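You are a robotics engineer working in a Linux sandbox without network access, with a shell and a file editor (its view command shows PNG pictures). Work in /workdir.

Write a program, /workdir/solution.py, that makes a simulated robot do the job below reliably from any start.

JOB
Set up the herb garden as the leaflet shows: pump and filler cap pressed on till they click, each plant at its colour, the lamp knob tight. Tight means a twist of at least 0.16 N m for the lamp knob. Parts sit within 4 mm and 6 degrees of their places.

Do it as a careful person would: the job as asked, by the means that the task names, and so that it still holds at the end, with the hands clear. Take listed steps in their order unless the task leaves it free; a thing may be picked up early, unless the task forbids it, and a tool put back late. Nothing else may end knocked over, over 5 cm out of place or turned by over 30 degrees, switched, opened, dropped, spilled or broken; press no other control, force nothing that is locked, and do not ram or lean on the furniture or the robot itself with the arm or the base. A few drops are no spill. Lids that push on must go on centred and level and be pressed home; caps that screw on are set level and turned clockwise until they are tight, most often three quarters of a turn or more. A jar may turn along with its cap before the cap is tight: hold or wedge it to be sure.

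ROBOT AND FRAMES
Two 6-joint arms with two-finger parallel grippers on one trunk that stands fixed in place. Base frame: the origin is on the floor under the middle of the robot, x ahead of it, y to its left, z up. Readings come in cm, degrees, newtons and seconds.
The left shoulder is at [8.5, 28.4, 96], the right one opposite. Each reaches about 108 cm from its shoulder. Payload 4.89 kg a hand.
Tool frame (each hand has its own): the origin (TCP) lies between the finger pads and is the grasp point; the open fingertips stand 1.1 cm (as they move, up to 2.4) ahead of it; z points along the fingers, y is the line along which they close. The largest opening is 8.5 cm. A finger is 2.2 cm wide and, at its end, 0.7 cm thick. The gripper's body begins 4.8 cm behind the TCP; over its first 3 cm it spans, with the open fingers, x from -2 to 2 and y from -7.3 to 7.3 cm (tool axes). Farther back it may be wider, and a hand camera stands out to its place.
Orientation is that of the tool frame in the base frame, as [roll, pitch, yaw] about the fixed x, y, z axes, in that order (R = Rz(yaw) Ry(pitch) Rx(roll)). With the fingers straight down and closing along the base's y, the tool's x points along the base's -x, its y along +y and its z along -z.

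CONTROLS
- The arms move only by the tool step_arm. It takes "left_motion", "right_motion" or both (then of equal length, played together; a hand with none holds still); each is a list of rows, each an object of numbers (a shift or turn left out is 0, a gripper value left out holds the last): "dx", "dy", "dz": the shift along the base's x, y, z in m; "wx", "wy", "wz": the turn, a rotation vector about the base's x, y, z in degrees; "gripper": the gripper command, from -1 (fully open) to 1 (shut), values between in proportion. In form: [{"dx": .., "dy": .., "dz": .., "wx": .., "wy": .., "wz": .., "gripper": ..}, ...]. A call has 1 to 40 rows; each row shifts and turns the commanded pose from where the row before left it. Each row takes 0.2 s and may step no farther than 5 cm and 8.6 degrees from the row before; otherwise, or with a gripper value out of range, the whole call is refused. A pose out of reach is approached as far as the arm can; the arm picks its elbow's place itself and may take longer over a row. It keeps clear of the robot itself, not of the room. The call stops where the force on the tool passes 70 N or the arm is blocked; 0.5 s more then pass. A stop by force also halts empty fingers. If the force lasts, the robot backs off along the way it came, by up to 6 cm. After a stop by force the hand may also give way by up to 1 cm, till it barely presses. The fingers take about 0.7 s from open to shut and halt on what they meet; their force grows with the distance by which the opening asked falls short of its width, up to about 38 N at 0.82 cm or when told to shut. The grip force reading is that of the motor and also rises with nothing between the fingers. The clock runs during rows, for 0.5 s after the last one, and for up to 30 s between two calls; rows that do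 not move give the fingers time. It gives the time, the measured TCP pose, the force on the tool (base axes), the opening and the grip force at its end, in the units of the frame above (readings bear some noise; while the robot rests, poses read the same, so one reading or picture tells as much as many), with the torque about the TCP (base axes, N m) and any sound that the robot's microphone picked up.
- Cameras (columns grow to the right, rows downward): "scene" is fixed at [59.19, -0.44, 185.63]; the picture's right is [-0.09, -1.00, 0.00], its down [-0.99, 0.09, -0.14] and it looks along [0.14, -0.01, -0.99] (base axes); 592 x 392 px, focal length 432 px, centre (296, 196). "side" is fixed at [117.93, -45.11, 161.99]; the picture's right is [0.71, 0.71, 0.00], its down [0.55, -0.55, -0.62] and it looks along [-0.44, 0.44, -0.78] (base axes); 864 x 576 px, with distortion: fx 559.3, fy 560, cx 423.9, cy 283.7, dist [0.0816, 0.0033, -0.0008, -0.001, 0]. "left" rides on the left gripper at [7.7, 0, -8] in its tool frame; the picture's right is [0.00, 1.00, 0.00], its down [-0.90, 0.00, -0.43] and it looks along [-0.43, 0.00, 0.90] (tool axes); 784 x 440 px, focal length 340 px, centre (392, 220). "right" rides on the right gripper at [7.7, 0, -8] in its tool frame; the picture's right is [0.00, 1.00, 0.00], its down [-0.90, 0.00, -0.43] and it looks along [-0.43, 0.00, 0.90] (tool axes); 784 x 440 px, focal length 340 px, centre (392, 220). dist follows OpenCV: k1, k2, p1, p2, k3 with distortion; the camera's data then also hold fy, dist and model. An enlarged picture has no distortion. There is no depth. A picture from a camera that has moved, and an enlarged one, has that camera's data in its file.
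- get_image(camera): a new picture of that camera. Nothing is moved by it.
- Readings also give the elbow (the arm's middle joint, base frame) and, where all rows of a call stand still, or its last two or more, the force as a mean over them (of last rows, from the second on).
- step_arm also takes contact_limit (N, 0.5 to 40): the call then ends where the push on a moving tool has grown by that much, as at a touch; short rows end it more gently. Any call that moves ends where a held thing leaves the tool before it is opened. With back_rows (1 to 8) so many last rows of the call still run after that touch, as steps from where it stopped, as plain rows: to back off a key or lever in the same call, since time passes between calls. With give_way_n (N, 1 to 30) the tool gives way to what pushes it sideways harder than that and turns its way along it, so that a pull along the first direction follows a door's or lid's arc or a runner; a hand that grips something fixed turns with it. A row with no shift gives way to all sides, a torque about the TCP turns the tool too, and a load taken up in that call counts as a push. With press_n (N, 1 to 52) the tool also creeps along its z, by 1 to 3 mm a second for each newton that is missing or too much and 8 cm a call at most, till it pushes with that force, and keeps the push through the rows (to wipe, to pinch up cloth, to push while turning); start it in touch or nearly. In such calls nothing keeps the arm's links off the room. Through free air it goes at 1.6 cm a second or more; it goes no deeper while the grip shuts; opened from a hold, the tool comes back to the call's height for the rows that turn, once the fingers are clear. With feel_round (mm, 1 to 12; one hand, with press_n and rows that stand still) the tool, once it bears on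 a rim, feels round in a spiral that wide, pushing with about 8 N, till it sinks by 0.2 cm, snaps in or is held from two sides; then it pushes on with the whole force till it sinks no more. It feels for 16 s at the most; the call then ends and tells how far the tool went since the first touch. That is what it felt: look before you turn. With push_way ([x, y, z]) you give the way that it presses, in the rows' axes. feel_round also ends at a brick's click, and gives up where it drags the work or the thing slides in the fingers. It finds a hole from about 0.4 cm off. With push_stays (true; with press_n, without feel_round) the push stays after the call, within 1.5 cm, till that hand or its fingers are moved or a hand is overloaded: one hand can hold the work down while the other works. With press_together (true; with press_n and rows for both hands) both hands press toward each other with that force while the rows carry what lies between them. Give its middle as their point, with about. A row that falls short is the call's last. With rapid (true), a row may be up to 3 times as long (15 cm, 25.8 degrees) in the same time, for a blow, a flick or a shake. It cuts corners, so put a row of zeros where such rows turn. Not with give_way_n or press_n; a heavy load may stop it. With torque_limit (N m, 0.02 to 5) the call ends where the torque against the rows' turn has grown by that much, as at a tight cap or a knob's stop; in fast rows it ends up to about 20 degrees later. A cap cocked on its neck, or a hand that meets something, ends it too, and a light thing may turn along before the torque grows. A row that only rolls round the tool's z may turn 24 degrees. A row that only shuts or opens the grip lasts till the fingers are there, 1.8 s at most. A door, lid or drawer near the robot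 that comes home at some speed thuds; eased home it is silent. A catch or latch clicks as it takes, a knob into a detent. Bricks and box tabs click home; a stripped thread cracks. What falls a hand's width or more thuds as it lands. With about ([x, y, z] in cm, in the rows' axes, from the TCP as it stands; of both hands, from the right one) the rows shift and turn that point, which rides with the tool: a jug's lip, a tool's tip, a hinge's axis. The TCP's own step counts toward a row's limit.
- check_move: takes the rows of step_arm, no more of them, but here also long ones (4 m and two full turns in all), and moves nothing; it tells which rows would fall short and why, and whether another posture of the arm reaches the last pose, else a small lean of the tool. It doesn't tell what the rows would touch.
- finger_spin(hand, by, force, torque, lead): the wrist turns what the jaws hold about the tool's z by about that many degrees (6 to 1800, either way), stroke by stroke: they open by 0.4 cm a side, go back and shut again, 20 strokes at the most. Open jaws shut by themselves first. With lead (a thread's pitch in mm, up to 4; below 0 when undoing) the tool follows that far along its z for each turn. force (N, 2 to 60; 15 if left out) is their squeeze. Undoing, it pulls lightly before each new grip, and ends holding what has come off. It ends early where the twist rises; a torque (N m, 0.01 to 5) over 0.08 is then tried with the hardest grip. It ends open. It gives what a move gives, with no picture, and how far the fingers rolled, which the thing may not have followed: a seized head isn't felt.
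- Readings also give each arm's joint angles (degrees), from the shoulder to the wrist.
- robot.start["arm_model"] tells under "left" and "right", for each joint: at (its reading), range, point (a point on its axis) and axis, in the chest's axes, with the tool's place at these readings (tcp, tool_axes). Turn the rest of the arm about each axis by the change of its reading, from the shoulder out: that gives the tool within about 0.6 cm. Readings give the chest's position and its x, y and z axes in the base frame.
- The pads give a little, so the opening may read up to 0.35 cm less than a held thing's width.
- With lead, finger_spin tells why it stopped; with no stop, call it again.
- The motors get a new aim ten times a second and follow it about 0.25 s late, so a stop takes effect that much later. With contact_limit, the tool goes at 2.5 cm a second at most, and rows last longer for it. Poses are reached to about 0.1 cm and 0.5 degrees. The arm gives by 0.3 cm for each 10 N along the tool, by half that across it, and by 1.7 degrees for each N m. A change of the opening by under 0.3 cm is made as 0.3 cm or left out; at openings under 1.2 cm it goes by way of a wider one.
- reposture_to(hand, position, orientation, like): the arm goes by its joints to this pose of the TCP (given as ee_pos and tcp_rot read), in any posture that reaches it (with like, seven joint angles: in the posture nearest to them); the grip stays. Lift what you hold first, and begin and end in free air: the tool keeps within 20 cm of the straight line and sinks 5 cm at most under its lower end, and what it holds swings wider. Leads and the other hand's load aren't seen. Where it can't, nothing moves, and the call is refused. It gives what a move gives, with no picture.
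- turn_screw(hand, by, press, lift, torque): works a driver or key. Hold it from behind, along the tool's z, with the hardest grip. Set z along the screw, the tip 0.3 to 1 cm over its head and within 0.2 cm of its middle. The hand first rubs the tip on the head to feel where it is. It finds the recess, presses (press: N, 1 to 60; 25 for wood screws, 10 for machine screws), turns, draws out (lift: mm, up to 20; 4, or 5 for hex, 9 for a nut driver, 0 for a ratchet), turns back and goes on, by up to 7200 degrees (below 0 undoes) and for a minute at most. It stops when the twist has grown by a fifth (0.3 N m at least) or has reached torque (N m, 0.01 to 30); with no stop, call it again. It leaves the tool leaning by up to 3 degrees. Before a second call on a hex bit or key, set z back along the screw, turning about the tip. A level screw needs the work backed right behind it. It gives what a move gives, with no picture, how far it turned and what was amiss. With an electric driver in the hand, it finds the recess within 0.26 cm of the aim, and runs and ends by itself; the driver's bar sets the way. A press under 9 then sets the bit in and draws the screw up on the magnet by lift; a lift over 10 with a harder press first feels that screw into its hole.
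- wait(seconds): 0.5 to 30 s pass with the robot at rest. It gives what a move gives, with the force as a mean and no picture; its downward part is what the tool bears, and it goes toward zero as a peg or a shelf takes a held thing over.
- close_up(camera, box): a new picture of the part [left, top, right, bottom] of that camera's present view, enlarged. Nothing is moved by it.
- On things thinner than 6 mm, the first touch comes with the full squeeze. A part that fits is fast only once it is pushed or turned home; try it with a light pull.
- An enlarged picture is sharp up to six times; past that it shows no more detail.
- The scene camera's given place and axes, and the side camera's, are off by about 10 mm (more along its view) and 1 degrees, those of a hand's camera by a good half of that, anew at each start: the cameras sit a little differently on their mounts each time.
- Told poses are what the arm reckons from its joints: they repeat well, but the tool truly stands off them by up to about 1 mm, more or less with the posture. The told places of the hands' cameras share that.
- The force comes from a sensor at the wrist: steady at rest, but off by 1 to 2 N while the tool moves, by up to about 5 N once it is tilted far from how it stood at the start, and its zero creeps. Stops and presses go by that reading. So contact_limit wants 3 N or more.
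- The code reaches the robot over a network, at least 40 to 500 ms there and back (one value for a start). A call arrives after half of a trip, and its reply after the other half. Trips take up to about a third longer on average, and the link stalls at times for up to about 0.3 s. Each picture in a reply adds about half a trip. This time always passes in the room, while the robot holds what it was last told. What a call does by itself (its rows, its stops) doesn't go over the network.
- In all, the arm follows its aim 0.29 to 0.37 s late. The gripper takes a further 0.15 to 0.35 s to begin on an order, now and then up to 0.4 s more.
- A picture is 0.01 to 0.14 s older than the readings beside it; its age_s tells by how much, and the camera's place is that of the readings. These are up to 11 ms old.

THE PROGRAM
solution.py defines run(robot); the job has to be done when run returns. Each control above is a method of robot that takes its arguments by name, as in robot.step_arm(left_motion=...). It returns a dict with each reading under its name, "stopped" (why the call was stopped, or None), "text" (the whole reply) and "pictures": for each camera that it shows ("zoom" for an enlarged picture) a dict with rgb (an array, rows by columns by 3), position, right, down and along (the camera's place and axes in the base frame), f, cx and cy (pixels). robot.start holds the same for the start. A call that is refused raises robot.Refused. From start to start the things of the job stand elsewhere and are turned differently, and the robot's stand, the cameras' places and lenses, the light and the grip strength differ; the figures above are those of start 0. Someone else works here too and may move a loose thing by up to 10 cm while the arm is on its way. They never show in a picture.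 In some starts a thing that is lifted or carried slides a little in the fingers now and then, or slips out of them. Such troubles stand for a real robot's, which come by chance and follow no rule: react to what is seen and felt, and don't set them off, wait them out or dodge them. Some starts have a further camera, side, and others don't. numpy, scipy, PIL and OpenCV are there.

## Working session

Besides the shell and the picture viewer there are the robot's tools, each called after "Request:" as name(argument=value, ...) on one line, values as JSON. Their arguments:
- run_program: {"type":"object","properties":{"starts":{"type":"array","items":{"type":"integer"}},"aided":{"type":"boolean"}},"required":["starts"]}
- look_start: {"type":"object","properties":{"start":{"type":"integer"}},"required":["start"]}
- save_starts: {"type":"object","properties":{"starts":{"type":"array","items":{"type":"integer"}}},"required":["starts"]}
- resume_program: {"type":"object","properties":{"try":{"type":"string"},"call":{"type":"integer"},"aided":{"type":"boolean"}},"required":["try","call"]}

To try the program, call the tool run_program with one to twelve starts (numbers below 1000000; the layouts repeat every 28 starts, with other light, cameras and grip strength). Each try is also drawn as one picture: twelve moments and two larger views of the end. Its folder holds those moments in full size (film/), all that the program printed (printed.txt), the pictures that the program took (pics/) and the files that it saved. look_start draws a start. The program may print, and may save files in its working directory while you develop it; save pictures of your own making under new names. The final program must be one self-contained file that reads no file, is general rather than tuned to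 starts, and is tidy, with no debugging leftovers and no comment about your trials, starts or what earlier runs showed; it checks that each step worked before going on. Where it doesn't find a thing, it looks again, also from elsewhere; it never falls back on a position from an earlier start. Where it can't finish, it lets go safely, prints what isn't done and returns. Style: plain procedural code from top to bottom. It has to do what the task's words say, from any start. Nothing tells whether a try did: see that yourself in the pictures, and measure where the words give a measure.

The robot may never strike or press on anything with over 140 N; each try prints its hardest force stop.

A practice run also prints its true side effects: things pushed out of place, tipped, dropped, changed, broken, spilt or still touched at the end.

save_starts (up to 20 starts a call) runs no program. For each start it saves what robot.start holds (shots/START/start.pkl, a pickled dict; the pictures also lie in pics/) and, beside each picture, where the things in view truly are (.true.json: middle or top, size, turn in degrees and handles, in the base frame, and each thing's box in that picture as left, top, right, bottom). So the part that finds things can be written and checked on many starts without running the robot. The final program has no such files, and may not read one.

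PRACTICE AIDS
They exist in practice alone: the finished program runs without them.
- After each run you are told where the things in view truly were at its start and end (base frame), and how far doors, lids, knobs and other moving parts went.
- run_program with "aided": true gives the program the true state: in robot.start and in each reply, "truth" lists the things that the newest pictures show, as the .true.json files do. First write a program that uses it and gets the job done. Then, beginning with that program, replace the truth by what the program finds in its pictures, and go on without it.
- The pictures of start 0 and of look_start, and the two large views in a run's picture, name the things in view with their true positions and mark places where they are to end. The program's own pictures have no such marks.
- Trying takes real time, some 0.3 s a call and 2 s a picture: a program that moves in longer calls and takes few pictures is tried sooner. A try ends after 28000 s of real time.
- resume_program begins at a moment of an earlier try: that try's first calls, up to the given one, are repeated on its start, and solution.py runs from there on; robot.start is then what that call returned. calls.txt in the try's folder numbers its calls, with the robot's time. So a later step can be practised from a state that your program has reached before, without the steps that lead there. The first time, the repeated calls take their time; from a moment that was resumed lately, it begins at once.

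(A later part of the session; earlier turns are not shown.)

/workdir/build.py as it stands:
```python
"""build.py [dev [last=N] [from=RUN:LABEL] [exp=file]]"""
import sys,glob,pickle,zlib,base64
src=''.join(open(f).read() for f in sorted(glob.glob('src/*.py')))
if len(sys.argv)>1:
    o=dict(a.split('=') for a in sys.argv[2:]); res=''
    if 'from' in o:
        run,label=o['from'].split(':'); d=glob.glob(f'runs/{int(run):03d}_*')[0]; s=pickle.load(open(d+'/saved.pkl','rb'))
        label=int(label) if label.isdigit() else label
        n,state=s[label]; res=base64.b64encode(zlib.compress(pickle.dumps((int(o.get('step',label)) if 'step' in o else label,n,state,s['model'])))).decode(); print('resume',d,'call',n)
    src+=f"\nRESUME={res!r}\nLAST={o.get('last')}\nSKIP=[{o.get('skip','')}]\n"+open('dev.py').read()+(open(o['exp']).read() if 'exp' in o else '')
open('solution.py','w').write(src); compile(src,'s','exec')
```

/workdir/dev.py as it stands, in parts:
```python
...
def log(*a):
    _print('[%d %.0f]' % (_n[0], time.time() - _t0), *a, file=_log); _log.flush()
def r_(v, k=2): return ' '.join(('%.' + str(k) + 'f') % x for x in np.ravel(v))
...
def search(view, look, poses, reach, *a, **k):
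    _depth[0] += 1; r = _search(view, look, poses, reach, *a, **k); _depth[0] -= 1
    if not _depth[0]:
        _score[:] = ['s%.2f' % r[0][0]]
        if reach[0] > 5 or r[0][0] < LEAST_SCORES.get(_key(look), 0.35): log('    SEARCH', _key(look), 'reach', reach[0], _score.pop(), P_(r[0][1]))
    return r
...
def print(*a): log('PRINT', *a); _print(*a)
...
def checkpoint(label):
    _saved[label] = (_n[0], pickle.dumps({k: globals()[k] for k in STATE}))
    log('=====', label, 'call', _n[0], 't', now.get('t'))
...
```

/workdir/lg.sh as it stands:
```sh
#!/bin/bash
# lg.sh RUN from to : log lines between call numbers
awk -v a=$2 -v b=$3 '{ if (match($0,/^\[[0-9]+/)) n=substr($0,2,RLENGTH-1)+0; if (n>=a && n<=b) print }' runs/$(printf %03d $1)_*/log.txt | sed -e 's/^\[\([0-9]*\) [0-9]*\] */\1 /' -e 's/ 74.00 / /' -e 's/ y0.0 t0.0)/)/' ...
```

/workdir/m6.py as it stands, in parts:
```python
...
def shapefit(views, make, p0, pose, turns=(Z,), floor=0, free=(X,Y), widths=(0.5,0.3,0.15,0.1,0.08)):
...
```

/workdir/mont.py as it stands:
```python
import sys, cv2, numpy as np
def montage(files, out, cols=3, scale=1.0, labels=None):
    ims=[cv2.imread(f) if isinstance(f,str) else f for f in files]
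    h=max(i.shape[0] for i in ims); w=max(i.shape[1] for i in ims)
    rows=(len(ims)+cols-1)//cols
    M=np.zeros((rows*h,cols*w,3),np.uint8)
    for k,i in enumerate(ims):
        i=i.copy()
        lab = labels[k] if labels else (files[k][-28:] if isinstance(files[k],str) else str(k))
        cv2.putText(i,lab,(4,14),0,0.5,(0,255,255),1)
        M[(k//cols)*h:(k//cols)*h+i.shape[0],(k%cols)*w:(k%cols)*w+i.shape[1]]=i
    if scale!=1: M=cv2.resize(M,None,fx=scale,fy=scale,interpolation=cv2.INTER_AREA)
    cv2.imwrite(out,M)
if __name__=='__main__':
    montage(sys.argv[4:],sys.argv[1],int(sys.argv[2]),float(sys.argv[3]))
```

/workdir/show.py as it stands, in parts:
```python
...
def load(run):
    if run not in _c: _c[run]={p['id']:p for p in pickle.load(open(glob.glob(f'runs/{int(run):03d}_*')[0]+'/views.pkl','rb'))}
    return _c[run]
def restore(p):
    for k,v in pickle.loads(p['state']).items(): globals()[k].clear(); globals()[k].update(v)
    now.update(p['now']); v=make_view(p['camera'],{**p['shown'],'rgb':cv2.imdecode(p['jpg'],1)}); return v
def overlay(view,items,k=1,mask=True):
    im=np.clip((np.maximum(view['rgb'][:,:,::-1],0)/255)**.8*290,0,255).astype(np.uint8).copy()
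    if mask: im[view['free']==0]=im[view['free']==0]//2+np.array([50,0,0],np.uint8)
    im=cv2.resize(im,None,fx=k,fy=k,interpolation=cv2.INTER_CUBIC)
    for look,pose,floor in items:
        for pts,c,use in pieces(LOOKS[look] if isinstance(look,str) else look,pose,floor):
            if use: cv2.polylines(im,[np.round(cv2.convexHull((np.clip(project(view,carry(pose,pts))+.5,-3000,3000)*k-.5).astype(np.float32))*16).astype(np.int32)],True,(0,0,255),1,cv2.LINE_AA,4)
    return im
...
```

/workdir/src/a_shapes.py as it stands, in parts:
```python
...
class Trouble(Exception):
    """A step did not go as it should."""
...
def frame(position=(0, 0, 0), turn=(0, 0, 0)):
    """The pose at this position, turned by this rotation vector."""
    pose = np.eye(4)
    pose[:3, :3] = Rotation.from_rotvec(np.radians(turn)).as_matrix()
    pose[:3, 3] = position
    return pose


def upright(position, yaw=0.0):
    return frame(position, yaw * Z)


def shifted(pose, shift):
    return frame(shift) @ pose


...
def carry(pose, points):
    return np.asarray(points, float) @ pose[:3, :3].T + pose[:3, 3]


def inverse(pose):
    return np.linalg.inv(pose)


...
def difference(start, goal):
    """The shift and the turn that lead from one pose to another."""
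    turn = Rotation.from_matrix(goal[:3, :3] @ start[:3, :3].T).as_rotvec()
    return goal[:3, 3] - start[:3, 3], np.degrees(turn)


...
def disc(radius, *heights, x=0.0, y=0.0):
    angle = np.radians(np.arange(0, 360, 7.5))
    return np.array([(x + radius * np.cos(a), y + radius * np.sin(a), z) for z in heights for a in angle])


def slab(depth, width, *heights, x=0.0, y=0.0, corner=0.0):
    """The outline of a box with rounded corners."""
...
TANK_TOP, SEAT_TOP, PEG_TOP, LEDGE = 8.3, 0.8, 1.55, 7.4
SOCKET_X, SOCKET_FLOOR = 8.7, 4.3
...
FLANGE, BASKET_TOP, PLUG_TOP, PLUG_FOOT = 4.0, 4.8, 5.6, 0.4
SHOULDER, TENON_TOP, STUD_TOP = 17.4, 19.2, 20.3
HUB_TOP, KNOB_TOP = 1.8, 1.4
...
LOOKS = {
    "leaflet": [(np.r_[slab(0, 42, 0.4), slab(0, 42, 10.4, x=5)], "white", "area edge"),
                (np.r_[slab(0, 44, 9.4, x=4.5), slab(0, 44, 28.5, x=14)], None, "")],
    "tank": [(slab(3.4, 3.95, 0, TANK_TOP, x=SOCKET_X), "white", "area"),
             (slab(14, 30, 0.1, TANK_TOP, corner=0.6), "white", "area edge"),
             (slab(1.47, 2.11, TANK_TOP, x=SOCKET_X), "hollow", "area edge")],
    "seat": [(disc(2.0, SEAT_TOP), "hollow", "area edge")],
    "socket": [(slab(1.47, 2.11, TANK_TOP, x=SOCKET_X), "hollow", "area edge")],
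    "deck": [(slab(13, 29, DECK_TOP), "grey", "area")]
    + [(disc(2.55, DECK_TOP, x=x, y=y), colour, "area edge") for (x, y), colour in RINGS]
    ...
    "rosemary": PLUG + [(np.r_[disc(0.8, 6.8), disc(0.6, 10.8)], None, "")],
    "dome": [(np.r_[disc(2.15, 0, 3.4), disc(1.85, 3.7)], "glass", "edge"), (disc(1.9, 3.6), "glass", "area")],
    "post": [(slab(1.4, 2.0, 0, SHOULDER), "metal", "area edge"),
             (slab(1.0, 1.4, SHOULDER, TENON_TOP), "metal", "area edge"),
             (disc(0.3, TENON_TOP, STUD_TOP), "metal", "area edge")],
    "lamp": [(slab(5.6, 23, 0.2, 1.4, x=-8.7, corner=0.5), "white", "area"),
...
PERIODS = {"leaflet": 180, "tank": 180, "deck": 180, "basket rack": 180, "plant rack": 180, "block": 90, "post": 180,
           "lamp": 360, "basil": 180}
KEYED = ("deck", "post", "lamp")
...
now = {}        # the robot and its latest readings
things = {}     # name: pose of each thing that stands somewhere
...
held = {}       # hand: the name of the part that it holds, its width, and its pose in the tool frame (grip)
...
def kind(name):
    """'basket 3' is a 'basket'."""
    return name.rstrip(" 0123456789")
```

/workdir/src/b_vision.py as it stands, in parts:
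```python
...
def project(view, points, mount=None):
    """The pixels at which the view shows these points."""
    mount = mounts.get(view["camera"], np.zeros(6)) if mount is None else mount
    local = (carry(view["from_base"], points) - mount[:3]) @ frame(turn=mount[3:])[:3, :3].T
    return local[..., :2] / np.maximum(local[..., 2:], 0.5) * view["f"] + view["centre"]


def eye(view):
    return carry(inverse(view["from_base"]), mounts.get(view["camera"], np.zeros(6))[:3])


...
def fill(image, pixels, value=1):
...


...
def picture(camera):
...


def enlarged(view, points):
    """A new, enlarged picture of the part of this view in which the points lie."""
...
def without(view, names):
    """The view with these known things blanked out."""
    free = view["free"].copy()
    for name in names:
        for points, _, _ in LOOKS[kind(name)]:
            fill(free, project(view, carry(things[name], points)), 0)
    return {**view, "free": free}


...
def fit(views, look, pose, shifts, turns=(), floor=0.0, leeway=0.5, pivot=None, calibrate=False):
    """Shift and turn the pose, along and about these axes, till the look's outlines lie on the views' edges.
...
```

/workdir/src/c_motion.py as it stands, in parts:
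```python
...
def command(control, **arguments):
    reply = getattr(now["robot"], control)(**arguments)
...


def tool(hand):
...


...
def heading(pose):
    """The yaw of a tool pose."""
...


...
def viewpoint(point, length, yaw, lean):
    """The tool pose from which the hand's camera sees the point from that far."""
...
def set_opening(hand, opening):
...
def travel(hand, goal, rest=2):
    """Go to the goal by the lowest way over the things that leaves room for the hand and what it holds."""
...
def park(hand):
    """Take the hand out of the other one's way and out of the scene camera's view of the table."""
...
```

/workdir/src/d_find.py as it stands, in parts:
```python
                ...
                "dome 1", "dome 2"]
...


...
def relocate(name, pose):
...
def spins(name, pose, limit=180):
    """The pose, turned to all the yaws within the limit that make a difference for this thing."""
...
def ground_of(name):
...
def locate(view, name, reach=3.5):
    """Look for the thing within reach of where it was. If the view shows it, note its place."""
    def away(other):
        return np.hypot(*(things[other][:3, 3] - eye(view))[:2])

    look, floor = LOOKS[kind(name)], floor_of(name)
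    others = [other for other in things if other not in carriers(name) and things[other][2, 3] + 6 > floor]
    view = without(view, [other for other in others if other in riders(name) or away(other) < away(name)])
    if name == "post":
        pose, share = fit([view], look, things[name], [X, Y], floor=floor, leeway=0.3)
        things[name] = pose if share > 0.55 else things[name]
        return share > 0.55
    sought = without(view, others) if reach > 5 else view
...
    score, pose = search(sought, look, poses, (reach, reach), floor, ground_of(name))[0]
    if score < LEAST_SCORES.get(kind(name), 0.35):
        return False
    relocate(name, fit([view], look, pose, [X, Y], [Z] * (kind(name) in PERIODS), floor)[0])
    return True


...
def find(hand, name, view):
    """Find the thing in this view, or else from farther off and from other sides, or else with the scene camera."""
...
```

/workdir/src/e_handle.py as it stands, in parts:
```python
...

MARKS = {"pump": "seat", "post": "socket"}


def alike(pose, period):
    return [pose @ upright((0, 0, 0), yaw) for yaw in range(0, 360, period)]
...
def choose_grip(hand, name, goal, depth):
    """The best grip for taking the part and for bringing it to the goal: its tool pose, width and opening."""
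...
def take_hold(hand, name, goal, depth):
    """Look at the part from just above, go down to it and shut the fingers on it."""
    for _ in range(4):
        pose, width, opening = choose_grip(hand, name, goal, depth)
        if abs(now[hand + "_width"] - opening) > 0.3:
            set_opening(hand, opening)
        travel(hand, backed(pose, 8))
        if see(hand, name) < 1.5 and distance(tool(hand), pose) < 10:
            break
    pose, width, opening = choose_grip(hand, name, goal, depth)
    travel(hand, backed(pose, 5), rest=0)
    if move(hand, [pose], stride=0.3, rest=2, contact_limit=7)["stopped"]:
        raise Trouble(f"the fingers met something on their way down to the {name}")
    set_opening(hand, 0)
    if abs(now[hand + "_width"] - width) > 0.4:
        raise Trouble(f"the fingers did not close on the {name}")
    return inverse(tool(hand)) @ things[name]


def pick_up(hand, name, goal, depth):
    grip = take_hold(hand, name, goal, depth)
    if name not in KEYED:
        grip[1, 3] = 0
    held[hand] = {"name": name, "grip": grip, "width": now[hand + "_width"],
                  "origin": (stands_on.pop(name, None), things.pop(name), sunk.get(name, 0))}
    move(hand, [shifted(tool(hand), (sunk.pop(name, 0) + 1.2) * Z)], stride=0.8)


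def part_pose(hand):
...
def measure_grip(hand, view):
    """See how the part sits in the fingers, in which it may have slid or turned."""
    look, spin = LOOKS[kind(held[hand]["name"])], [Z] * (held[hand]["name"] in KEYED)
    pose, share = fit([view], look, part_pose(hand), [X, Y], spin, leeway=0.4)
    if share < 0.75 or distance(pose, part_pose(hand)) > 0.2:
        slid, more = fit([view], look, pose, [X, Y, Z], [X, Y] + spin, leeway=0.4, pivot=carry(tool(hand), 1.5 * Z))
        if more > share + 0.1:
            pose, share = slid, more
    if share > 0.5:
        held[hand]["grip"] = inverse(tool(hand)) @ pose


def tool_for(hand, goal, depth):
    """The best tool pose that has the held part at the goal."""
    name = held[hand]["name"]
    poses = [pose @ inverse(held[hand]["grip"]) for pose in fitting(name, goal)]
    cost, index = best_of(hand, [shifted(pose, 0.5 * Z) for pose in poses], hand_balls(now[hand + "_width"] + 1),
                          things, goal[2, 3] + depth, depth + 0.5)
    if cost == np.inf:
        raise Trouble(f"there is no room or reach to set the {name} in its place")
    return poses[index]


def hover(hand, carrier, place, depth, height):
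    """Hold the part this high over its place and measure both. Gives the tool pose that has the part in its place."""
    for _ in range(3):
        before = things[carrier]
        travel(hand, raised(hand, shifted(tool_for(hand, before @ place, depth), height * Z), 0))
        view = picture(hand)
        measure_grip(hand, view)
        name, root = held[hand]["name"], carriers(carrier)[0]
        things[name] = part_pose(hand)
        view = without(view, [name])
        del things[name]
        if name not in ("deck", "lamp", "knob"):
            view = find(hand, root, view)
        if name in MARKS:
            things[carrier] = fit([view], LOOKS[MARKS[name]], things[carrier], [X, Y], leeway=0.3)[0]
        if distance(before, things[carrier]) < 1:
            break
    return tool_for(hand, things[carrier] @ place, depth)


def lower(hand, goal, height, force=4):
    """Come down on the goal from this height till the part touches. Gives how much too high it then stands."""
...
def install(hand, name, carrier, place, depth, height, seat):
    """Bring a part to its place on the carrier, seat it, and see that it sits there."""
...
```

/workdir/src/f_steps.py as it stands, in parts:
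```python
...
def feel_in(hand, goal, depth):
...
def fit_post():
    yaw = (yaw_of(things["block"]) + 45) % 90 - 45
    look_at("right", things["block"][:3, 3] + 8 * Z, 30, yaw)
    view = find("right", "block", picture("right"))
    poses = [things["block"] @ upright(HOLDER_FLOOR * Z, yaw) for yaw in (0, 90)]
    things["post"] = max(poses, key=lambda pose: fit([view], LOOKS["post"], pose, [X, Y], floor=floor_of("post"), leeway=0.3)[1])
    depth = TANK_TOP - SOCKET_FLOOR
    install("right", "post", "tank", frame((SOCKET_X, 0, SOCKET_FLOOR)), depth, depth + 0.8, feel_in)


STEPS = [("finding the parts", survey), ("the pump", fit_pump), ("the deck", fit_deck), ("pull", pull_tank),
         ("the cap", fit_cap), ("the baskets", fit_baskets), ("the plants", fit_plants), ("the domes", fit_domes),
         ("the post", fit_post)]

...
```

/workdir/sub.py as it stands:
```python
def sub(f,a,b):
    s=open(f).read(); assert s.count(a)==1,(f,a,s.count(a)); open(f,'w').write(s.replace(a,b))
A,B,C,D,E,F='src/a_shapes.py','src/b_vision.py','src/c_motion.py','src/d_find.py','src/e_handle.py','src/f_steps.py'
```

View /workdir/v/a.png

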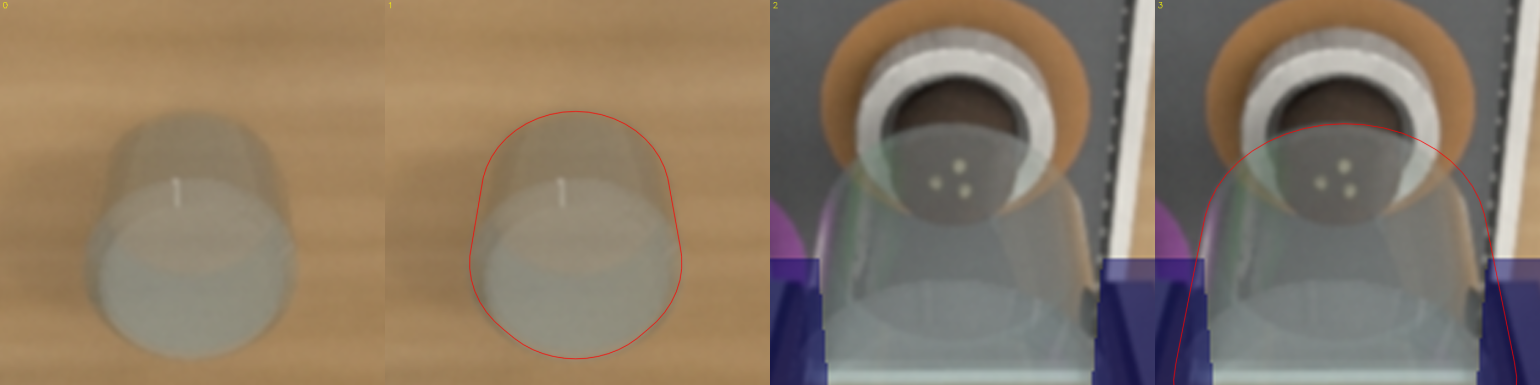

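```bash
cd /workdir && python3 - <<'EOF'
from sub import *
sub(A,'''"dome": [(np.r_[disc(2.15, 0, 3.4), disc(1.85, 3.7)], "glass", "edge")''','''"dome": [(np.r_[disc(2.17, 0, 3.1), disc(1.8, 3.7)], "glass", "edge")''')
sub(A,'''             (slab(1.47, 2.11, TANK_TOP, x=SOCKET_X), "hollow", "area edge")],
    "seat": [(disc(2.0, SEAT_TOP), "hollow", "area edge")],
    "socket": [(slab(1.47, 2.11, TANK_TOP, x=SOCKET_X), "hollow", "area edge")],
''','''             (slab(1.47, 2.11, TANK_TOP, x=SOCKET_X), "hollow", "area edge"),
             (disc(2.0, SEAT_TOP), "hollow", "edge")],
''')
sub(D,'''    if name == "post":
        pose, share = fit([view], look, things[name], [X, Y], floor=floor, leeway=0.3)
        things[name] = pose if share > 0.55 else things[name]
        return share > 0.55
    sought = without(view, others) if reach > 5 else view
    poses = spins(name, things[name], 180 if reach > 5 or kind(name) == "basil" else 10)
    score, pose = search(sought, look, poses, (reach, reach), floor, ground_of(name))[0]
    if score < LEAST_SCORES.get(kind(name), 0.35):
        return False
    relocate(name, fit([view], look, pose, [X, Y], [Z] * (kind(name) in PERIODS), floor)[0])
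    return True
''','''    spin = [Z] * (kind(name) in PERIODS and name != "post")
    pose, share = fit([view], look, things[name], [X, Y], spin, floor)
    if share < LEAST_SHARES.get(kind(name), 0.8):
        poses = spins(name, things[name], 180 if reach > 5 or kind(name) == "basil" else 10)
        sought = without(view, others) if reach > 5 else view
        score, pose = search(sought, look, poses, (reach, reach), floor, ground_of(name))[0]
        if score < LEAST_SCORES.get(kind(name), 0.35):
            return False
        pose = fit([view], look, pose, [X, Y], spin, floor)[0]
    relocate(name, pose)
    return True
''')
sub(D,'''LEAST_SCORES = {"dome": 0.7, "tank": 0.3, "leaflet": 0.55}
''','''LEAST_SCORES = {"dome": 0.7, "tank": 0.3, "leaflet": 0.55, "post": np.inf}
LEAST_SHARES = {"post": 0.55, "basil": np.inf}
''')
sub(E,'MARKS = {"pump": "seat", "post": "socket"}\n\n\n','')
sub(E,'''            view = find(hand, root, view)
        if name in MARKS:
            things[carrier] = fit([view], LOOKS[MARKS[name]], things[carrier], [X, Y], leeway=0.3)[0]
''','''            find(hand, root, view)
''')
sub(E,'''    set_opening(hand, 0)
    if abs(now[hand + "_width"] - width) > 0.4:
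        raise Trouble(f"the fingers did not close on the {name}")
    return inverse(tool(hand)) @ things[name]
''','''    set_opening(hand, width - 0.45 if kind(name) == "dome" else 0)
    if abs(now[hand + "_width"] - width) > 0.35:
        raise Trouble(f"the fingers did not close on the {name}")
    if name in KEYED:
        return inverse(tool(hand)) @ things[name]
    grip = inverse(tool(hand)) @ upright(things[name][:3, 3], heading(tool(hand)))
    return shifted(grip, -grip[1, 3] * Y)
''')
sub(E,'''    if name not in KEYED:
        grip[1, 3] = 0
''','')
sub(E,'''    look, spin = LOOKS[kind(held[hand]["name"])], [Z] * (held[hand]["name"] in KEYED)
''','''    name = held[hand]["name"]
    squeezed = held[hand]["width"] / 4.34 if kind(name) == "dome" else 1
    look = [(points * (1, squeezed, 1), colour, use) for points, colour, use in LOOKS[kind(name)]]
    spin = [Z] * (name in KEYED)
''')
sub(F,'depth, depth + 0.8, feel_in','depth, depth + 2.5, feel_in')
EOF
cat > e6.py <<'EOF'
def experiment():
    h='right'
    goal=things['post']@frame(SHOULDER*Z)
    pose,width,opening=choose_grip(h,'lamp',goal,0)
    at=goal@inverse(things['lamp'])@pose
    set_opening(h,opening)
    for up,dy in ((3.5,0),(0.5,0)):
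        travel(h,shifted(at,(0,dy,up))); v=picture(h)
        fit([v],LOOKS['post'],things['post'],[X,Y],floor=90,leeway=.5)
    enlarged(v,carry(things['post'],disc(2,16,21)))
    travel('left',viewpoint(carry(things['post'],19*Z),16,-80,40)); v=picture('left'); fit([v],LOOKS['post'],things['post'],[X,Y],floor=90,leeway=.5)
    park('left')
    pick_up(h,'lamp',goal,0)
    g=hover(h,'post',frame(SHOULDER*Z),0,3.8)
    checkpoint('hover')
    travel('left',viewpoint(carry(things['post'],19*Z),16,-80,40)); v=picture('left')
    lower(h,g,3.3); picture(h); picture('left')
EOF
python3 build.py dev from=17:end exp=e6.py
```

```text
resume runs/017_start1 call 312
```

Request:
resume_program(try="017_start1", call=312, aided=true)

```text
start 1: the program ran to its end; ended at 798 s after 7 calls; force stops 0; side effects: none; picture: runs/018_start1/film.png
truly, at the start (base frame, cm): garden tank middle [90.7, 2.9, 78.1], turned -79.0 degrees; planting deck middle [68.5, 8.5, 75.1], turned -90.0 degrees; grow basket middle [73.8, 45.3, 76.9], turned -105.0 degrees; purple basil seedling middle [95.9, 38.6, 78.8], turned -93.0 degrees; grow basket middle [72.1, 39.3, 76.9], turned -105.0 degrees; purple basil seedling middle [89.0, 26.6, 78.8], turned -43.0 degrees; grow basket middle [70.5, 33.4, 76.9], turned -105.0 degrees; rosemary seedling middle [95.2, 26.2, 79.9], turned 7.0 degrees; grow basket middle [79.7, 43.7, 76.9], turned -105.0 degrees; rosemary seedling middle [89.3, 32.7, 79.9], turned 57.0 degrees; grow basket middle [78.1, 37.7, 76.9], turned -105.0 degrees; seed plug middle [89.7, 38.9, 77.2], turned 107.0 degrees; grow basket middle [76.5, 31.7, 76.9], turned -105.0 degrees; seed plug middle [95.5, 32.4, 77.2], turned 157.0 degrees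; clear dome middle [93.9, -18.1, 75.8], turned -93.0 degrees; clear dome middle [91.0, -25.9, 75.8], turned -119.0 degrees
truly, at the end (base frame, cm): garden tank middle [74.9, -1.4, 78.1], turned -90.0 degrees; planting deck middle [73.3, -1.5, 82.5], turned -90.0 degrees; grow basket middle [69.7, 4.3, 80.5], turned -106.0 degrees; purple basil seedling middle [76.8, 4.3, 82.8], turned 4.0 degrees; grow basket middle [69.7, -7.3, 80.5], turned -136.0 degrees; purple basil seedling middle [69.7, -7.3, 82.8], turned -30.0 degrees; grow basket middle [73.3, -13.0, 80.5], turned -75.0 degrees; rosemary seedling middle [76.9, -7.2, 83.9], turned 14.0 degrees; grow basket middle [73.2, 10.0, 80.5], turned -46.0 degrees; rosemary seedling middle [69.6, 4.4, 83.9], turned 60.0 degrees; grow basket middle [76.9, 4.3, 80.5], turned -134.0 degrees; seed plug middle [73.4, -13.0, 81.2], turned 108.0 degrees; grow basket middle [76.9, -7.2, 80.5], turned -135.0 degrees; seed plug middle [73.3, 10.0, 81.2], turned 160.0 degrees; clear dome middle [73.3, 10.0, 83.8], turned -90.0 degrees; clear dome middle [73.4, -12.9, 83.8], turned -174.0 degrees
^^^^^^^^^^^^^^^^^^^^^^^^^^^
  File "solution.py", line 629, in travel
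    raise Trouble(f"the {hand} arm did not get where it was sent")
<run_path>.Trouble: the left arm did not get where it was sent
```

```bash
cd /workdir && ./lg.sh 18 312 320 330 | head -14; python3 show.py 18 315 317 318 cols=3 scale=.66
```

```text
312 choose lamp 73.04 -31.35 76.64 y8 l0 slack 10.5
313 . 1 r 77.58 -0.96 100.52 y-0.8 l24.3 F 2.9 1.8 -1.5 M -0.22 0.25 -0.14 w 4.72  
314 . 8 r 78.46 -1.59 101.83 y-0.2 l0.2 F 0.3 0.2 -0.1 M -0.04 0.04 -0.04 w 4.72  
315 fit post  (81.83 -1.57 78.30 y-0.3) q0.78 d 0.18 0.05 0.00
316 . 5 r 78.45 -1.58 98.84 y-0.2 l0.3 F 0.3 0.1 -0.4 M -0.02 0.03 -0.02 w 4.72  
317 fit post  (81.67 -1.56 78.30 y-0.3) q0.79 d 0.02 0.06 0.00
319 . 20 l 80.55 2.62 103.24 y-80.6 l39.0 F -33.6 41.7 -15.5 M -0.01 0.09 -0.49 w 5.0  
319 Traceback (most recent call last):
  File "solution.py", line 1233, in run
    now.update(robot.start, robot=Counted(robot)); experiment()
                                                   ~~~~~~~~~~^^
  File "solution.py", line 1252, in experiment
    travel('left',viewpoint(carry(things['post'],19*Z),16,-80,40)); v=picture('left'); fit([v],LOOKS['post'],things['post'],[X,Y],floor=90,leeway=.5)
    ~~~~~~^^^^^^^^^^^^^^^^^^^^^^^^^^^^^^^^^^^^^^^^^^^^^^^^^^^^^^^^
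```

View /workdir/v/a.png

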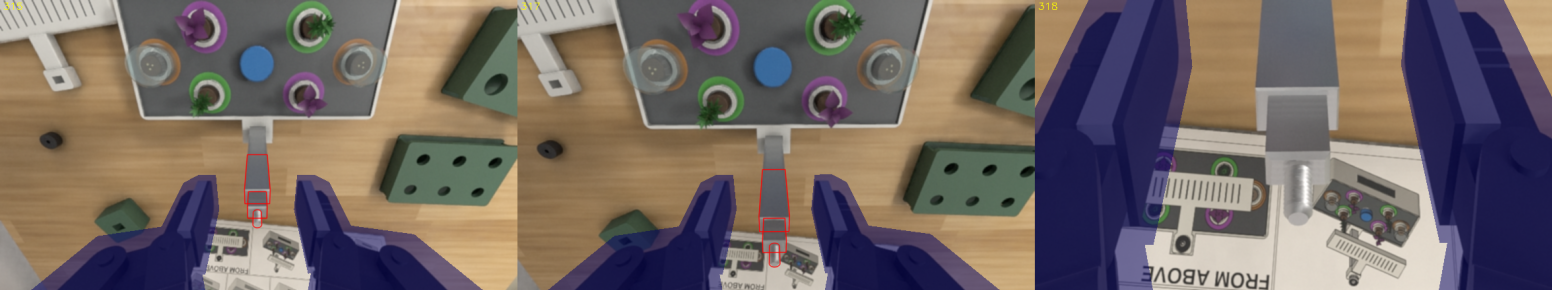

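```bash
cd /workdir; cat > t9.py <<'EOF'
exec(open('m6.py').read().split("if __name__=='__main__':\n    for")[0])
mk=lambda p:[(slab(p[5],p[6],p[0]-3,p[0]),'metal','edge'),(slab(p[5],p[6],p[0]),'white','edge'),(slab(p[3],p[4],p[0],p[1]),'grey','edge'),(slab(p[3],p[4],p[1]),'white','edge'),(disc(p[7],p[1],p[2]),'metal','edge')]
vs=[restore(load(18)[i]) for i in (315,317,318)]
p,pose=shapefit(vs,mk,(17.4,19.2,20.3,1,1.4,1.4,2,.3),upright((81.7,-1.57,78.3),-.3),widths=(.3,.2,.1,.08,.08))
ims=[overlay(vs[2],[(mk(p),pose,0)],3)[300:1100,900:1500],overlay(vs[0],[(mk(p),pose,0)],10)[2750:3550,3600:4200]]
v=restore(load(17)[312]); ims.append(overlay(v,[(mk(p),pose,0)],10)[2350:3150,3600:4200])
montage(ims,'v/a.png',4,.7)
EOF
python3 t9.py
```

```text
params [17.363 19.003 20.132  1.035  1.405  1.537  1.994  0.296] pose [81.89 -1.57 78.3 ] -0.21 median 0.19 within .8 0.86 531
```

View /workdir/v/a.png

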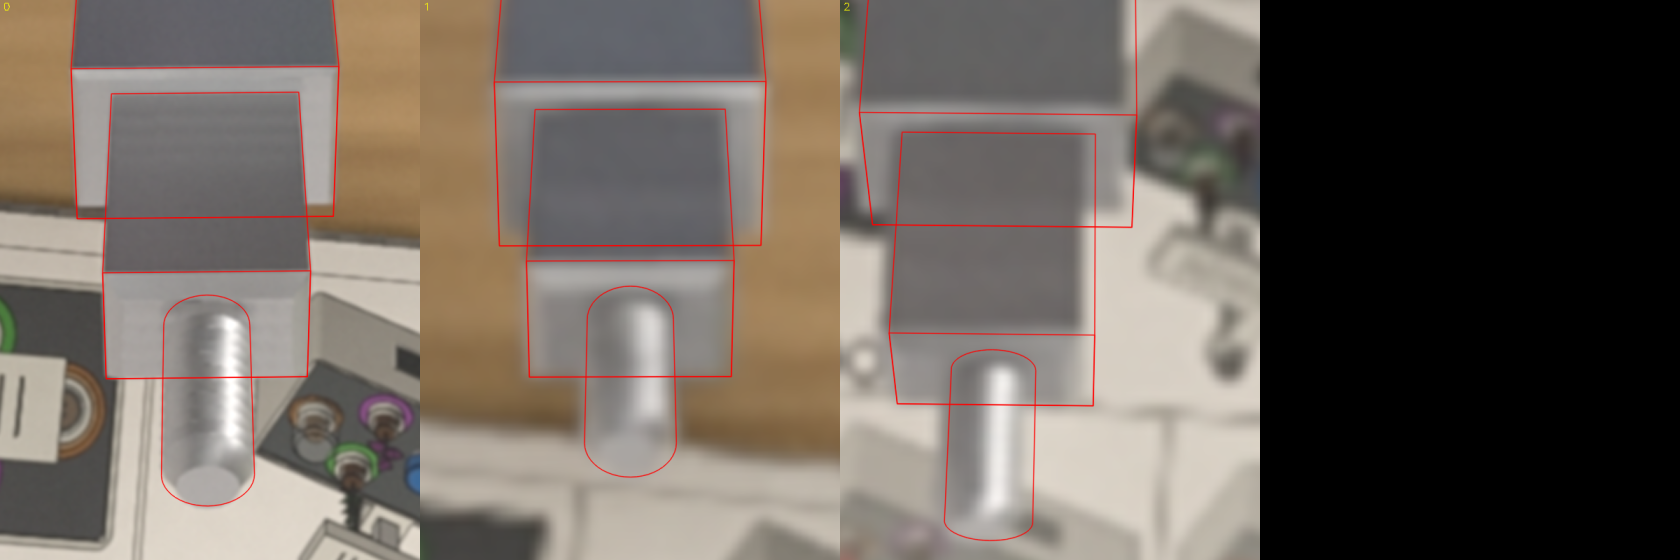

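```bash
cd /workdir && python3 - <<'EOF'
from sub import *
sub(A,'= 17.4, 19.2, 20.3','= 17.37, 19.0, 20.15')
sub(A,'''    "post": [(slab(1.4, 2.0, 0, SHOULDER), "metal", "area edge"),
             (slab(1.0, 1.4, SHOULDER, TENON_TOP), "metal", "area edge"),
             (disc(0.3, TENON_TOP, STUD_TOP), "metal", "area edge")],''','''    "post": [(slab(1.42, 2.0, 0, SHOULDER), "metal", "area edge"), (slab(1.42, 2.0, SHOULDER), "white", "edge"),
             (slab(1.0, 1.4, SHOULDER, TENON_TOP), "grey", "edge"), (slab(1.0, 1.4, TENON_TOP), "white", "edge"),
             (disc(0.3, TENON_TOP + 0.15, STUD_TOP), "metal", "edge")],''')
sub(B,'''    """The view with these known things blanked out."""
    free = view["free"].copy()
    for name in names:
        for points, _, _ in LOOKS[kind(name)]:
            fill(free, project(view, carry(things[name], points)), 0)''','''    """The view with these known things, and what the hands hold, blanked out."""
    free = view["free"].copy()
    for name, pose in [(name, things[name]) for name in names] + [(held[hand]["name"], part_pose(hand)) for hand in held]:
        for points, _, _ in LOOKS[kind(name)]:
            fill(free, project(view, carry(pose, points)), 0)''')
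sub(E,'''        things[name] = part_pose(hand)
        view = without(view, [name])
        del things[name]
        if name not in ("deck", "lamp", "knob"):
            find(hand, root, view)
''','''        if name == "knob":
            find(hand, "lamp", view)
        elif name not in ("deck", "lamp"):
            find(hand, root, view)
''')
sub(F,'''STEPS = [''','''def fit_lamp():
    seat = things["post"] @ frame(SHOULDER * Z)
    pose, _, opening = choose_grip("right", "lamp", seat, 0)
    set_opening("right", opening)
    travel("right", shifted(seat @ inverse(things["lamp"]) @ pose, Z))
    view = find("right", "deck", picture("right"))
    things["post"] = fit([view], LOOKS["post"], things["post"], [X, Y], floor=seat[2, 3] - 3)[0]
    install("right", "lamp", "post", frame(SHOULDER * Z), 0, 4.0, lambda hand, goal, _: feel_in(hand, goal, STUD_TOP - SHOULDER))


def screw_on(hand, goal, depth):
    lower(hand, goal, 2.0)
    checkpoint("knob on stud")
    picture(hand)
    for _ in range(3):
        reply = command("finger_spin", hand=hand, by=720, force=20, torque=0.25, lead=1)
        picture(hand)
        if reply["stopped"]:
            break


def fit_knob():
    install("right", "knob", "lamp", frame(HUB_TOP * Z), 0, 5.0, screw_on)


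STEPS = [''')
sub(F,'("the post", fit_post)]','("the post", fit_post), ("the lamp", fit_lamp), ("the knob", fit_knob)]')
EOF
python3 build.py dev from=17:end step=9
```

```text
resume runs/017_start1 call 312
```

Request:
resume_program(try="017_start1", call=312, aided=true)

```text
start 1: the program ran to its end; ended at 1010 s after 37 calls; force stops 0; side effects: none; picture: runs/019_start1/film.png
truly, at the start (base frame, cm): garden tank middle [90.7, 2.9, 78.1], turned -79.0 degrees; planting deck middle [68.5, 8.5, 75.1], turned -90.0 degrees; grow basket middle [73.8, 45.3, 76.9], turned -105.0 degrees; purple basil seedling middle [95.9, 38.6, 78.8], turned -93.0 degrees; grow basket middle [72.1, 39.3, 76.9], turned -105.0 degrees; purple basil seedling middle [89.0, 26.6, 78.8], turned -43.0 degrees; grow basket middle [70.5, 33.4, 76.9], turned -105.0 degrees; rosemary seedling middle [95.2, 26.2, 79.9], turned 7.0 degrees; grow basket middle [79.7, 43.7, 76.9], turned -105.0 degrees; rosemary seedling middle [89.3, 32.7, 79.9], turned 57.0 degrees; grow basket middle [78.1, 37.7, 76.9], turned -105.0 degrees; seed plug middle [89.7, 38.9, 77.2], turned 107.0 degrees; grow basket middle [76.5, 31.7, 76.9], turned -105.0 degrees; seed plug middle [95.5, 32.4, 77.2], turned 157.0 degrees; clear dome middle [93.9, -18.1, 75.8], turned -93.0 degrees; clear dome middle [91.0, -25.9, 75.8], turned -119.0 degrees
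truly, at the end (base frame, cm): garden tank middle [74.9, -1.4, 78.1], turned -90.0 degrees; planting deck middle [73.3, -1.5, 82.5], turned -90.0 degrees; grow basket middle [69.7, 4.3, 80.5], turned -106.0 degrees; purple basil seedling middle [76.8, 4.3, 82.8], turned 4.0 degrees; grow basket middle [69.7, -7.3, 80.5], turned -136.0 degrees; purple basil seedling middle [69.7, -7.3, 82.8], turned -30.0 degrees; grow basket middle [73.3, -13.0, 80.5], turned -75.0 degrees; rosemary seedling middle [76.9, -7.2, 83.9], turned 14.0 degrees; grow basket middle [73.2, 10.0, 80.5], turned -46.0 degrees; rosemary seedling middle [69.6, 4.4, 83.9], turned 60.0 degrees; grow basket middle [76.9, 4.3, 80.5], turned -134.0 degrees; seed plug middle [73.4, -13.0, 81.2], turned 108.0 degrees; grow basket middle [76.9, -7.2, 80.5], turned -135.0 degrees; seed plug middle [73.3, 10.0, 81.2], turned 160.0 degrees; clear dome middle [73.3, 10.0, 83.8], turned -90.0 degrees; clear dome middle [73.4, -12.9, 83.8], turned -174.0 degrees
```

```bash
cd /workdir && ./lg.sh 19 312 350 420 | grep -v "fit \(cap\|block\)"
```

```text
312 ===== 9 call 312 t 786.2
312 choose lamp 73.04 -31.35 76.64 y8 l0 slack 10.5
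313 . 1 r 77.57 -0.96 100.51 y-0.8 l24.3 F 2.9 1.8 -1.5 M -0.22 0.25 -0.14 w 4.72  
314 . 8 r 78.44 -1.56 99.30 y-0.4 l0.1 F 0.4 0.3 -0.4 M -0.05 0.04 -0.04 w 4.72  
315 fit deck  (73.20 -1.59 81.40 y-0.1) q0.97 d 0.07 0.00 0.00
315 fit post  (81.83 -1.56 78.30 y-0.1) q0.73 d 0.12 0.02 0.00
315 choose lamp 73.04 -31.35 76.64 y8 l0 slack 10.5
316 . 12 r 72.99 -31.35 84.66 y8.2 l0.1 F 0.5 -0.3 -0.4 M 0.03 0.06 -0.04 w 4.72  
317 fit lamp  (76.24 -30.88 y8.2) q0.99 d 0.04 0.02 0.00
317 fit lamp  (76.24 -30.88 y8.2) q0.99 d 0.00 0.00 0.00
317 choose lamp 73.08 -31.33 76.64 y8 l0 slack 10.5
318 . 3 r 73.13 -31.33 81.64 y8.2 l0.1 F 0.9 -0.4 -0.4 M 0.06 0.09 -0.02 w 4.72  
319 . 19 r 73.16 -31.33 76.76 y8.2 l0.6 F 0.4 0.5 0.0 M -0.07 0.04 -0.02 w 4.72 {'contact_limit': 7} 
320 . 1 r 73.16 -31.34 76.77 y8.2 l0.5 F 0.2 0.3 -0.6 M 0.01 0.02 -0.02 w 2.6  
321 . 2 r 73.15 -31.36 77.94 y8.2 l0.5 F 0.6 -0.4 -2.1 M 0.07 0.00 -0.04 w 2.6  
322 . 21 r 78.68 -1.52 102.46 y0.3 l0.4 F 0.5 -0.3 -2.1 M 0.05 -0.01 -0.02 w 2.6  
323 fit ?  (81.80 -1.62 99.70 y0.1 t0.1) q0.98 d -0.01 -0.14 0.00
323 grip -3.12 -0.10 2.75 part (81.80 -1.62 99.70 y0.1 t0.1)
324 . 3 r 78.79 -1.47 101.76 y-0.2 l0.4 F 0.3 0.1 -1.9 M -0.02 -0.05 -0.02 w 2.6  
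325 . 31 r 78.76 -1.43 98.44 y0.2 l0.6 F 1.0 0.1 -1.1 M -0.01 0.03 -0.02 w 2.6 {'contact_limit': 4} STOP 31 (right) as much as was asked; the commanded pose now lies on the row's line, as far along as the tool got
325 lower: high by 0.00
326 . 1 r 78.77 -1.43 98.43 y0.2 l0.9 F 0.9 0.4 -0.4 M -0.06 0.11 -0.03 w 4.64  
327 . 9 r 78.82 -1.33 106.38 y0.2 l0.9 F 0.3 0.0 -0.7 M 0.00 0.04 -0.04 w 4.64  
328 fit deck  (73.19 -1.60 81.40 y-0.1) q0.88 d -0.01 -0.01 0.00
328 fit lamp  (81.44 -1.57 95.67 y-0.1) q0.31 d -0.38 0.01 0.00
328 fit lamp s0.71 (81.44 -1.57 95.67 y-0.1) q0.31 d -0.05 0.01 0.00
328 INSTALLED lamp -0.38 0.01 0.00
328 ===== lamp call 328 t 821.5
328 ===== 10 call 328 t 821.5
328 choose knob 86.46 -36.85 76.68 y-0 l0 slack 5.7
329 . 1 r 78.82 -1.34 106.40 y0.2 l0.7 F 0.4 -0.2 -0.7 M 0.03 0.05 -0.03 w 4.12  
330 . 14 r 86.40 -36.86 84.79 y0.2 l0.4 F 0.4 0.3 -0.6 M -0.04 0.04 -0.02 w 4.12  
331 fit knob  (86.54 -36.78) q0.94 d 0.08 0.07 0.00
331 fit knob  (86.54 -36.78) q0.94 d -0.00 0.00 0.00
331 choose knob 86.54 -36.78 76.68 y-0 l0 slack 5.7
332 . 3 r 86.56 -36.81 81.67 y-0.3 l0.1 F 1.0 -0.1 -0.4 M 0.02 0.13 -0.03 w 4.12  
333 . 19 r 86.53 -36.74 76.71 y0.2 l0.1 F 1.1 0.3 -0.4 M -0.03 0.13 -0.02 w 4.12 {'contact_limit': 7} 
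334 . 1 r 86.53 -36.74 76.72 y0.2 l0.1 F 0.9 0.0 -0.2 M 0.01 0.11 -0.02 w 2.69  
335 . 2 r 86.54 -36.74 77.88 y0.2 l0.1 F 1.3 0.1 -1.6 M -0.01 0.17 -0.04 w 2.69  
336 . 17 r 80.40 -1.94 105.22 y-0.4 l0.3 F 0.1 -0.4 -0.6 M 0.07 -0.02 -0.02 w 2.69  
337 fit ?  (80.46 -2.02 102.50 y-0.4 t0.4) q1.00 d 0.06 -0.07 0.00
337 grip -0.07 -0.07 2.71 part (80.46 -2.02 102.50 y-0.4 t0.4)
337 fit lamp  (81.40 -1.54 95.67 y-0.0) q0.28 d -0.04 0.03 0.00
337 fit lamp s0.75 (81.40 -1.54 95.67 y-0.0) q0.28 d -0.04 0.03 0.00
338 . 5 r 81.38 -1.43 102.22 y0.2 l0.2 F 0.6 -0.2 -0.2 M 0.03 0.06 -0.03 w 2.69  
339 . 20 r 81.43 -1.45 101.14 y0.2 l0.2 F 2.0 0.2 -1.3 M -0.01 0.11 -0.03 w 2.69 {'contact_limit': 4} STOP 12 (right) as much as was asked; the commanded pose now lies on the row's line, as far along as the tool got
339 lower: high by 0.95
339 ===== knob on stud call 339 t 846.5
341 . finger_spin r 81.65 -1.43 100.98 y0.3 l1.0 F 0.8 0.1 -0.9 M -0.01 0.08 -0.02 w 4.12 {'hand': 'right', 'by': 720, 'force': 20, 'torque': 0.25, 'lead': 1} fingers rolled: 720.0 / strokes: 6
343 . finger_spin r 81.72 -1.51 100.87 y0.6 l1.1 F 1.0 -0.3 -0.7 M 0.03 0.12 -0.02 w 4.16 {'hand': 'right', 'by': 720, 'force': 20, 'torque': 0.25, 'lead': 1} fingers rolled: 720.0 / strokes: 6
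345 . finger_spin r 81.89 -1.63 100.73 y0.8 l1.0 F 0.4 -0.1 -0.5 M 0.02 0.04 -0.02 w 4.2 {'hand': 'right', 'by': 720, 'force': 20, 'torque': 0.25, 'lead': 1} fingers rolled: 720.0 / strokes: 6
347 . 1 r 81.89 -1.63 100.73 y0.8 l1.0 F 0.4 -0.1 -0.2 M 0.02 0.04 -0.02 w 5.56  
348 . 8 r 81.77 -1.84 105.52 y0.8 l1.1 F 0.8 -0.2 -1.1 M 0.03 0.10 -0.02 w 5.56  right hand out of reach, approached as far as the arm can: row 4 (row 4: joint 3 at its end (1 is at the shoulder); short by 0.7 cm and 0.0 degrees)
349 fit deck  (73.22 -1.58 81.40 y-0.1) q0.94 d 0.04 0.02 0.00
349 fit knob  (81.56 -1.58 97.47 y-0.1) q0.95 d 0.13 -0.05 0.00
349 INSTALLED knob 0.13 -0.05 -0.00
349 ===== knob call 349 t 1010.2
349 ===== end call 349 t 1010.2
```

```bash
cd /workdir && python3 show.py 19 323 328 337 340 342 346 349 k=2 crop=220,0,570,400 cols=4 scale=.55
```

```text
(no output)
```

View /workdir/v/a.png

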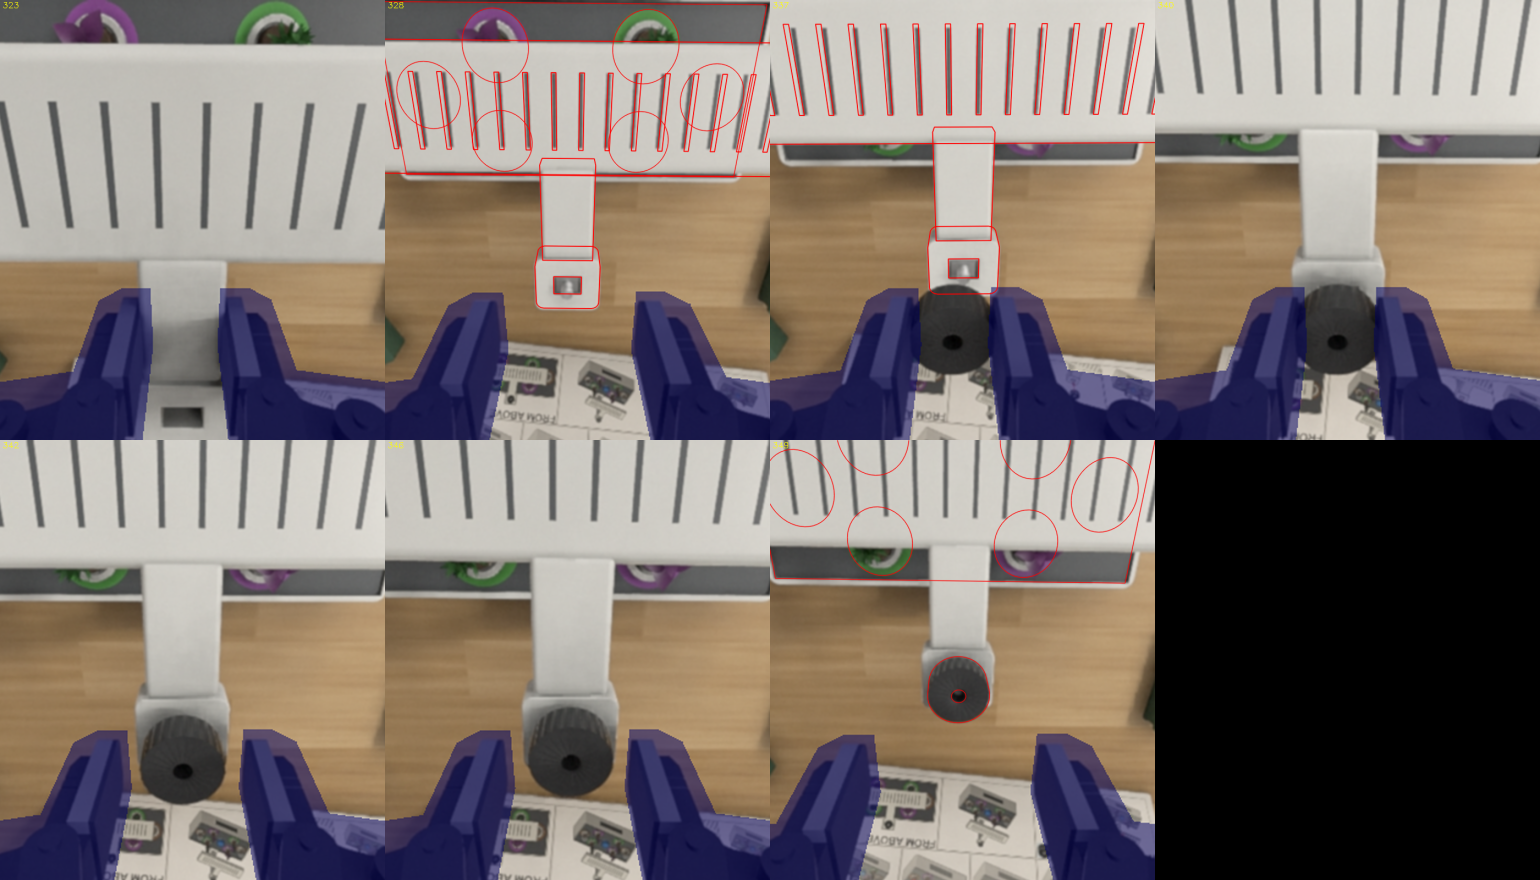

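```bash
cd /workdir && cat > t9.py <<'EOF'
exec(open('show.py').read().split("if __name__")[0])
for i in (328,337,340,342,344,346,349):
    v=restore(load(19)[i]); held.clear()
    lamp=things['lamp']; p,q=fit([v],LOOKS['lamp'],lamp,[X,Y,Z],[X,Y,Z],leeway=.4); p1,q1=fit([v],LOOKS['lamp'],lamp,[X,Y],[Y,Z],leeway=.4)
    o=[i,'lamp',p[:3,3].round(2),difference(np.eye(4),p)[1].round(1),round(q,2),p1[:3,3].round(2),difference(np.eye(4),p1)[1].round(1),round(q1,2)]
    if i>=340:
        k,q=fit([v],LOOKS['knob'],upright((81.5,-1.55,98.1)),[X,Y,Z],leeway=.5); o+=['knob',k[:3,3].round(2),round(q,2)]
    print(*o)
EOF
python3 t9.py; grep -n "finger_spin" runs/019_start1/calls.txt
cat > e6.py <<'EOF'
def experiment():
    h='right'
    for k in range(5):
        v=picture(h); held.clear()
        knob,q=fit([v],LOOKS['knob'],upright((81.5,-1.55,97.8)),[X,Y,Z],leeway=.5)
        r=command("finger_spin", hand=h, by=360, force=20, torque=0.25, lead=1)
        log({k:x for k,x in r.items() if not k.startswith(('left','right','chest','text','pictures'))})
        if r['stopped'] or r['fingers rolled']<350: break
    v=picture(h);fit([v],LOOKS['knob'],knob,[X,Y,Z],leeway=.5)
    r=command("finger_spin", hand=h, by=60, force=20, torque=0.25, lead=1)
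EOF
python3 build.py dev from=19:end exp=e6.py
```

```text
328 lamp [81.53 -1.58 95.71] [-0.2 -3.9 -0. ] 1.0 [81.53 -1.58 95.67] [ 0.  -3.6 -0. ] 1.0
337 lamp [81.55 -1.55 95.74] [-0.2 -4.  -0.1] 1.0 [81.55 -1.55 95.67] [ 0.  -3.5 -0.1] 1.0
340 lamp [81.53 -1.54 95.76] [-0.2 -4.1 -0.1] 0.97 [81.52 -1.55 95.67] [ 0.  -3.5 -0.1] 0.97 knob [81.49 -1.54 98.46] 0.98
342 lamp [81.54 -1.49 95.71] [-0.1 -3.9 -0. ] 0.96 [81.54 -1.49 95.67] [ 0.  -3.6 -0. ] 0.96 knob [81.54 -1.48 97.98] 0.97
344 lamp [81.28 -1.5  95.68] [ 0.1 -3.8  0.1] 0.93 [81.26 -1.5  95.67] [ 0.  -3.8  0.1] 0.93 knob [81.56 -1.53 97.78] 0.96
346 lamp [81.54 -1.57 95.7 ] [ 0.2 -2.8 -0.1] 0.96 [81.53 -1.57 95.67] [ 0.  -2.6 -0.1] 0.96 knob [81.56 -1.57 97.56] 0.87
349 lamp [81.52 -1.59 95.67] [ 0.2 -2.7 -0.2] 0.97 [81.52 -1.59 95.67] [ 0.  -2.7 -0.2] 0.97 knob [81.57 -1.57 97.45] 0.95
341:341 898.9 s finger_spin
343:343 952.9 s finger_spin
345:345 1007.0 s finger_spin
resume runs/019_start1 call 349
```

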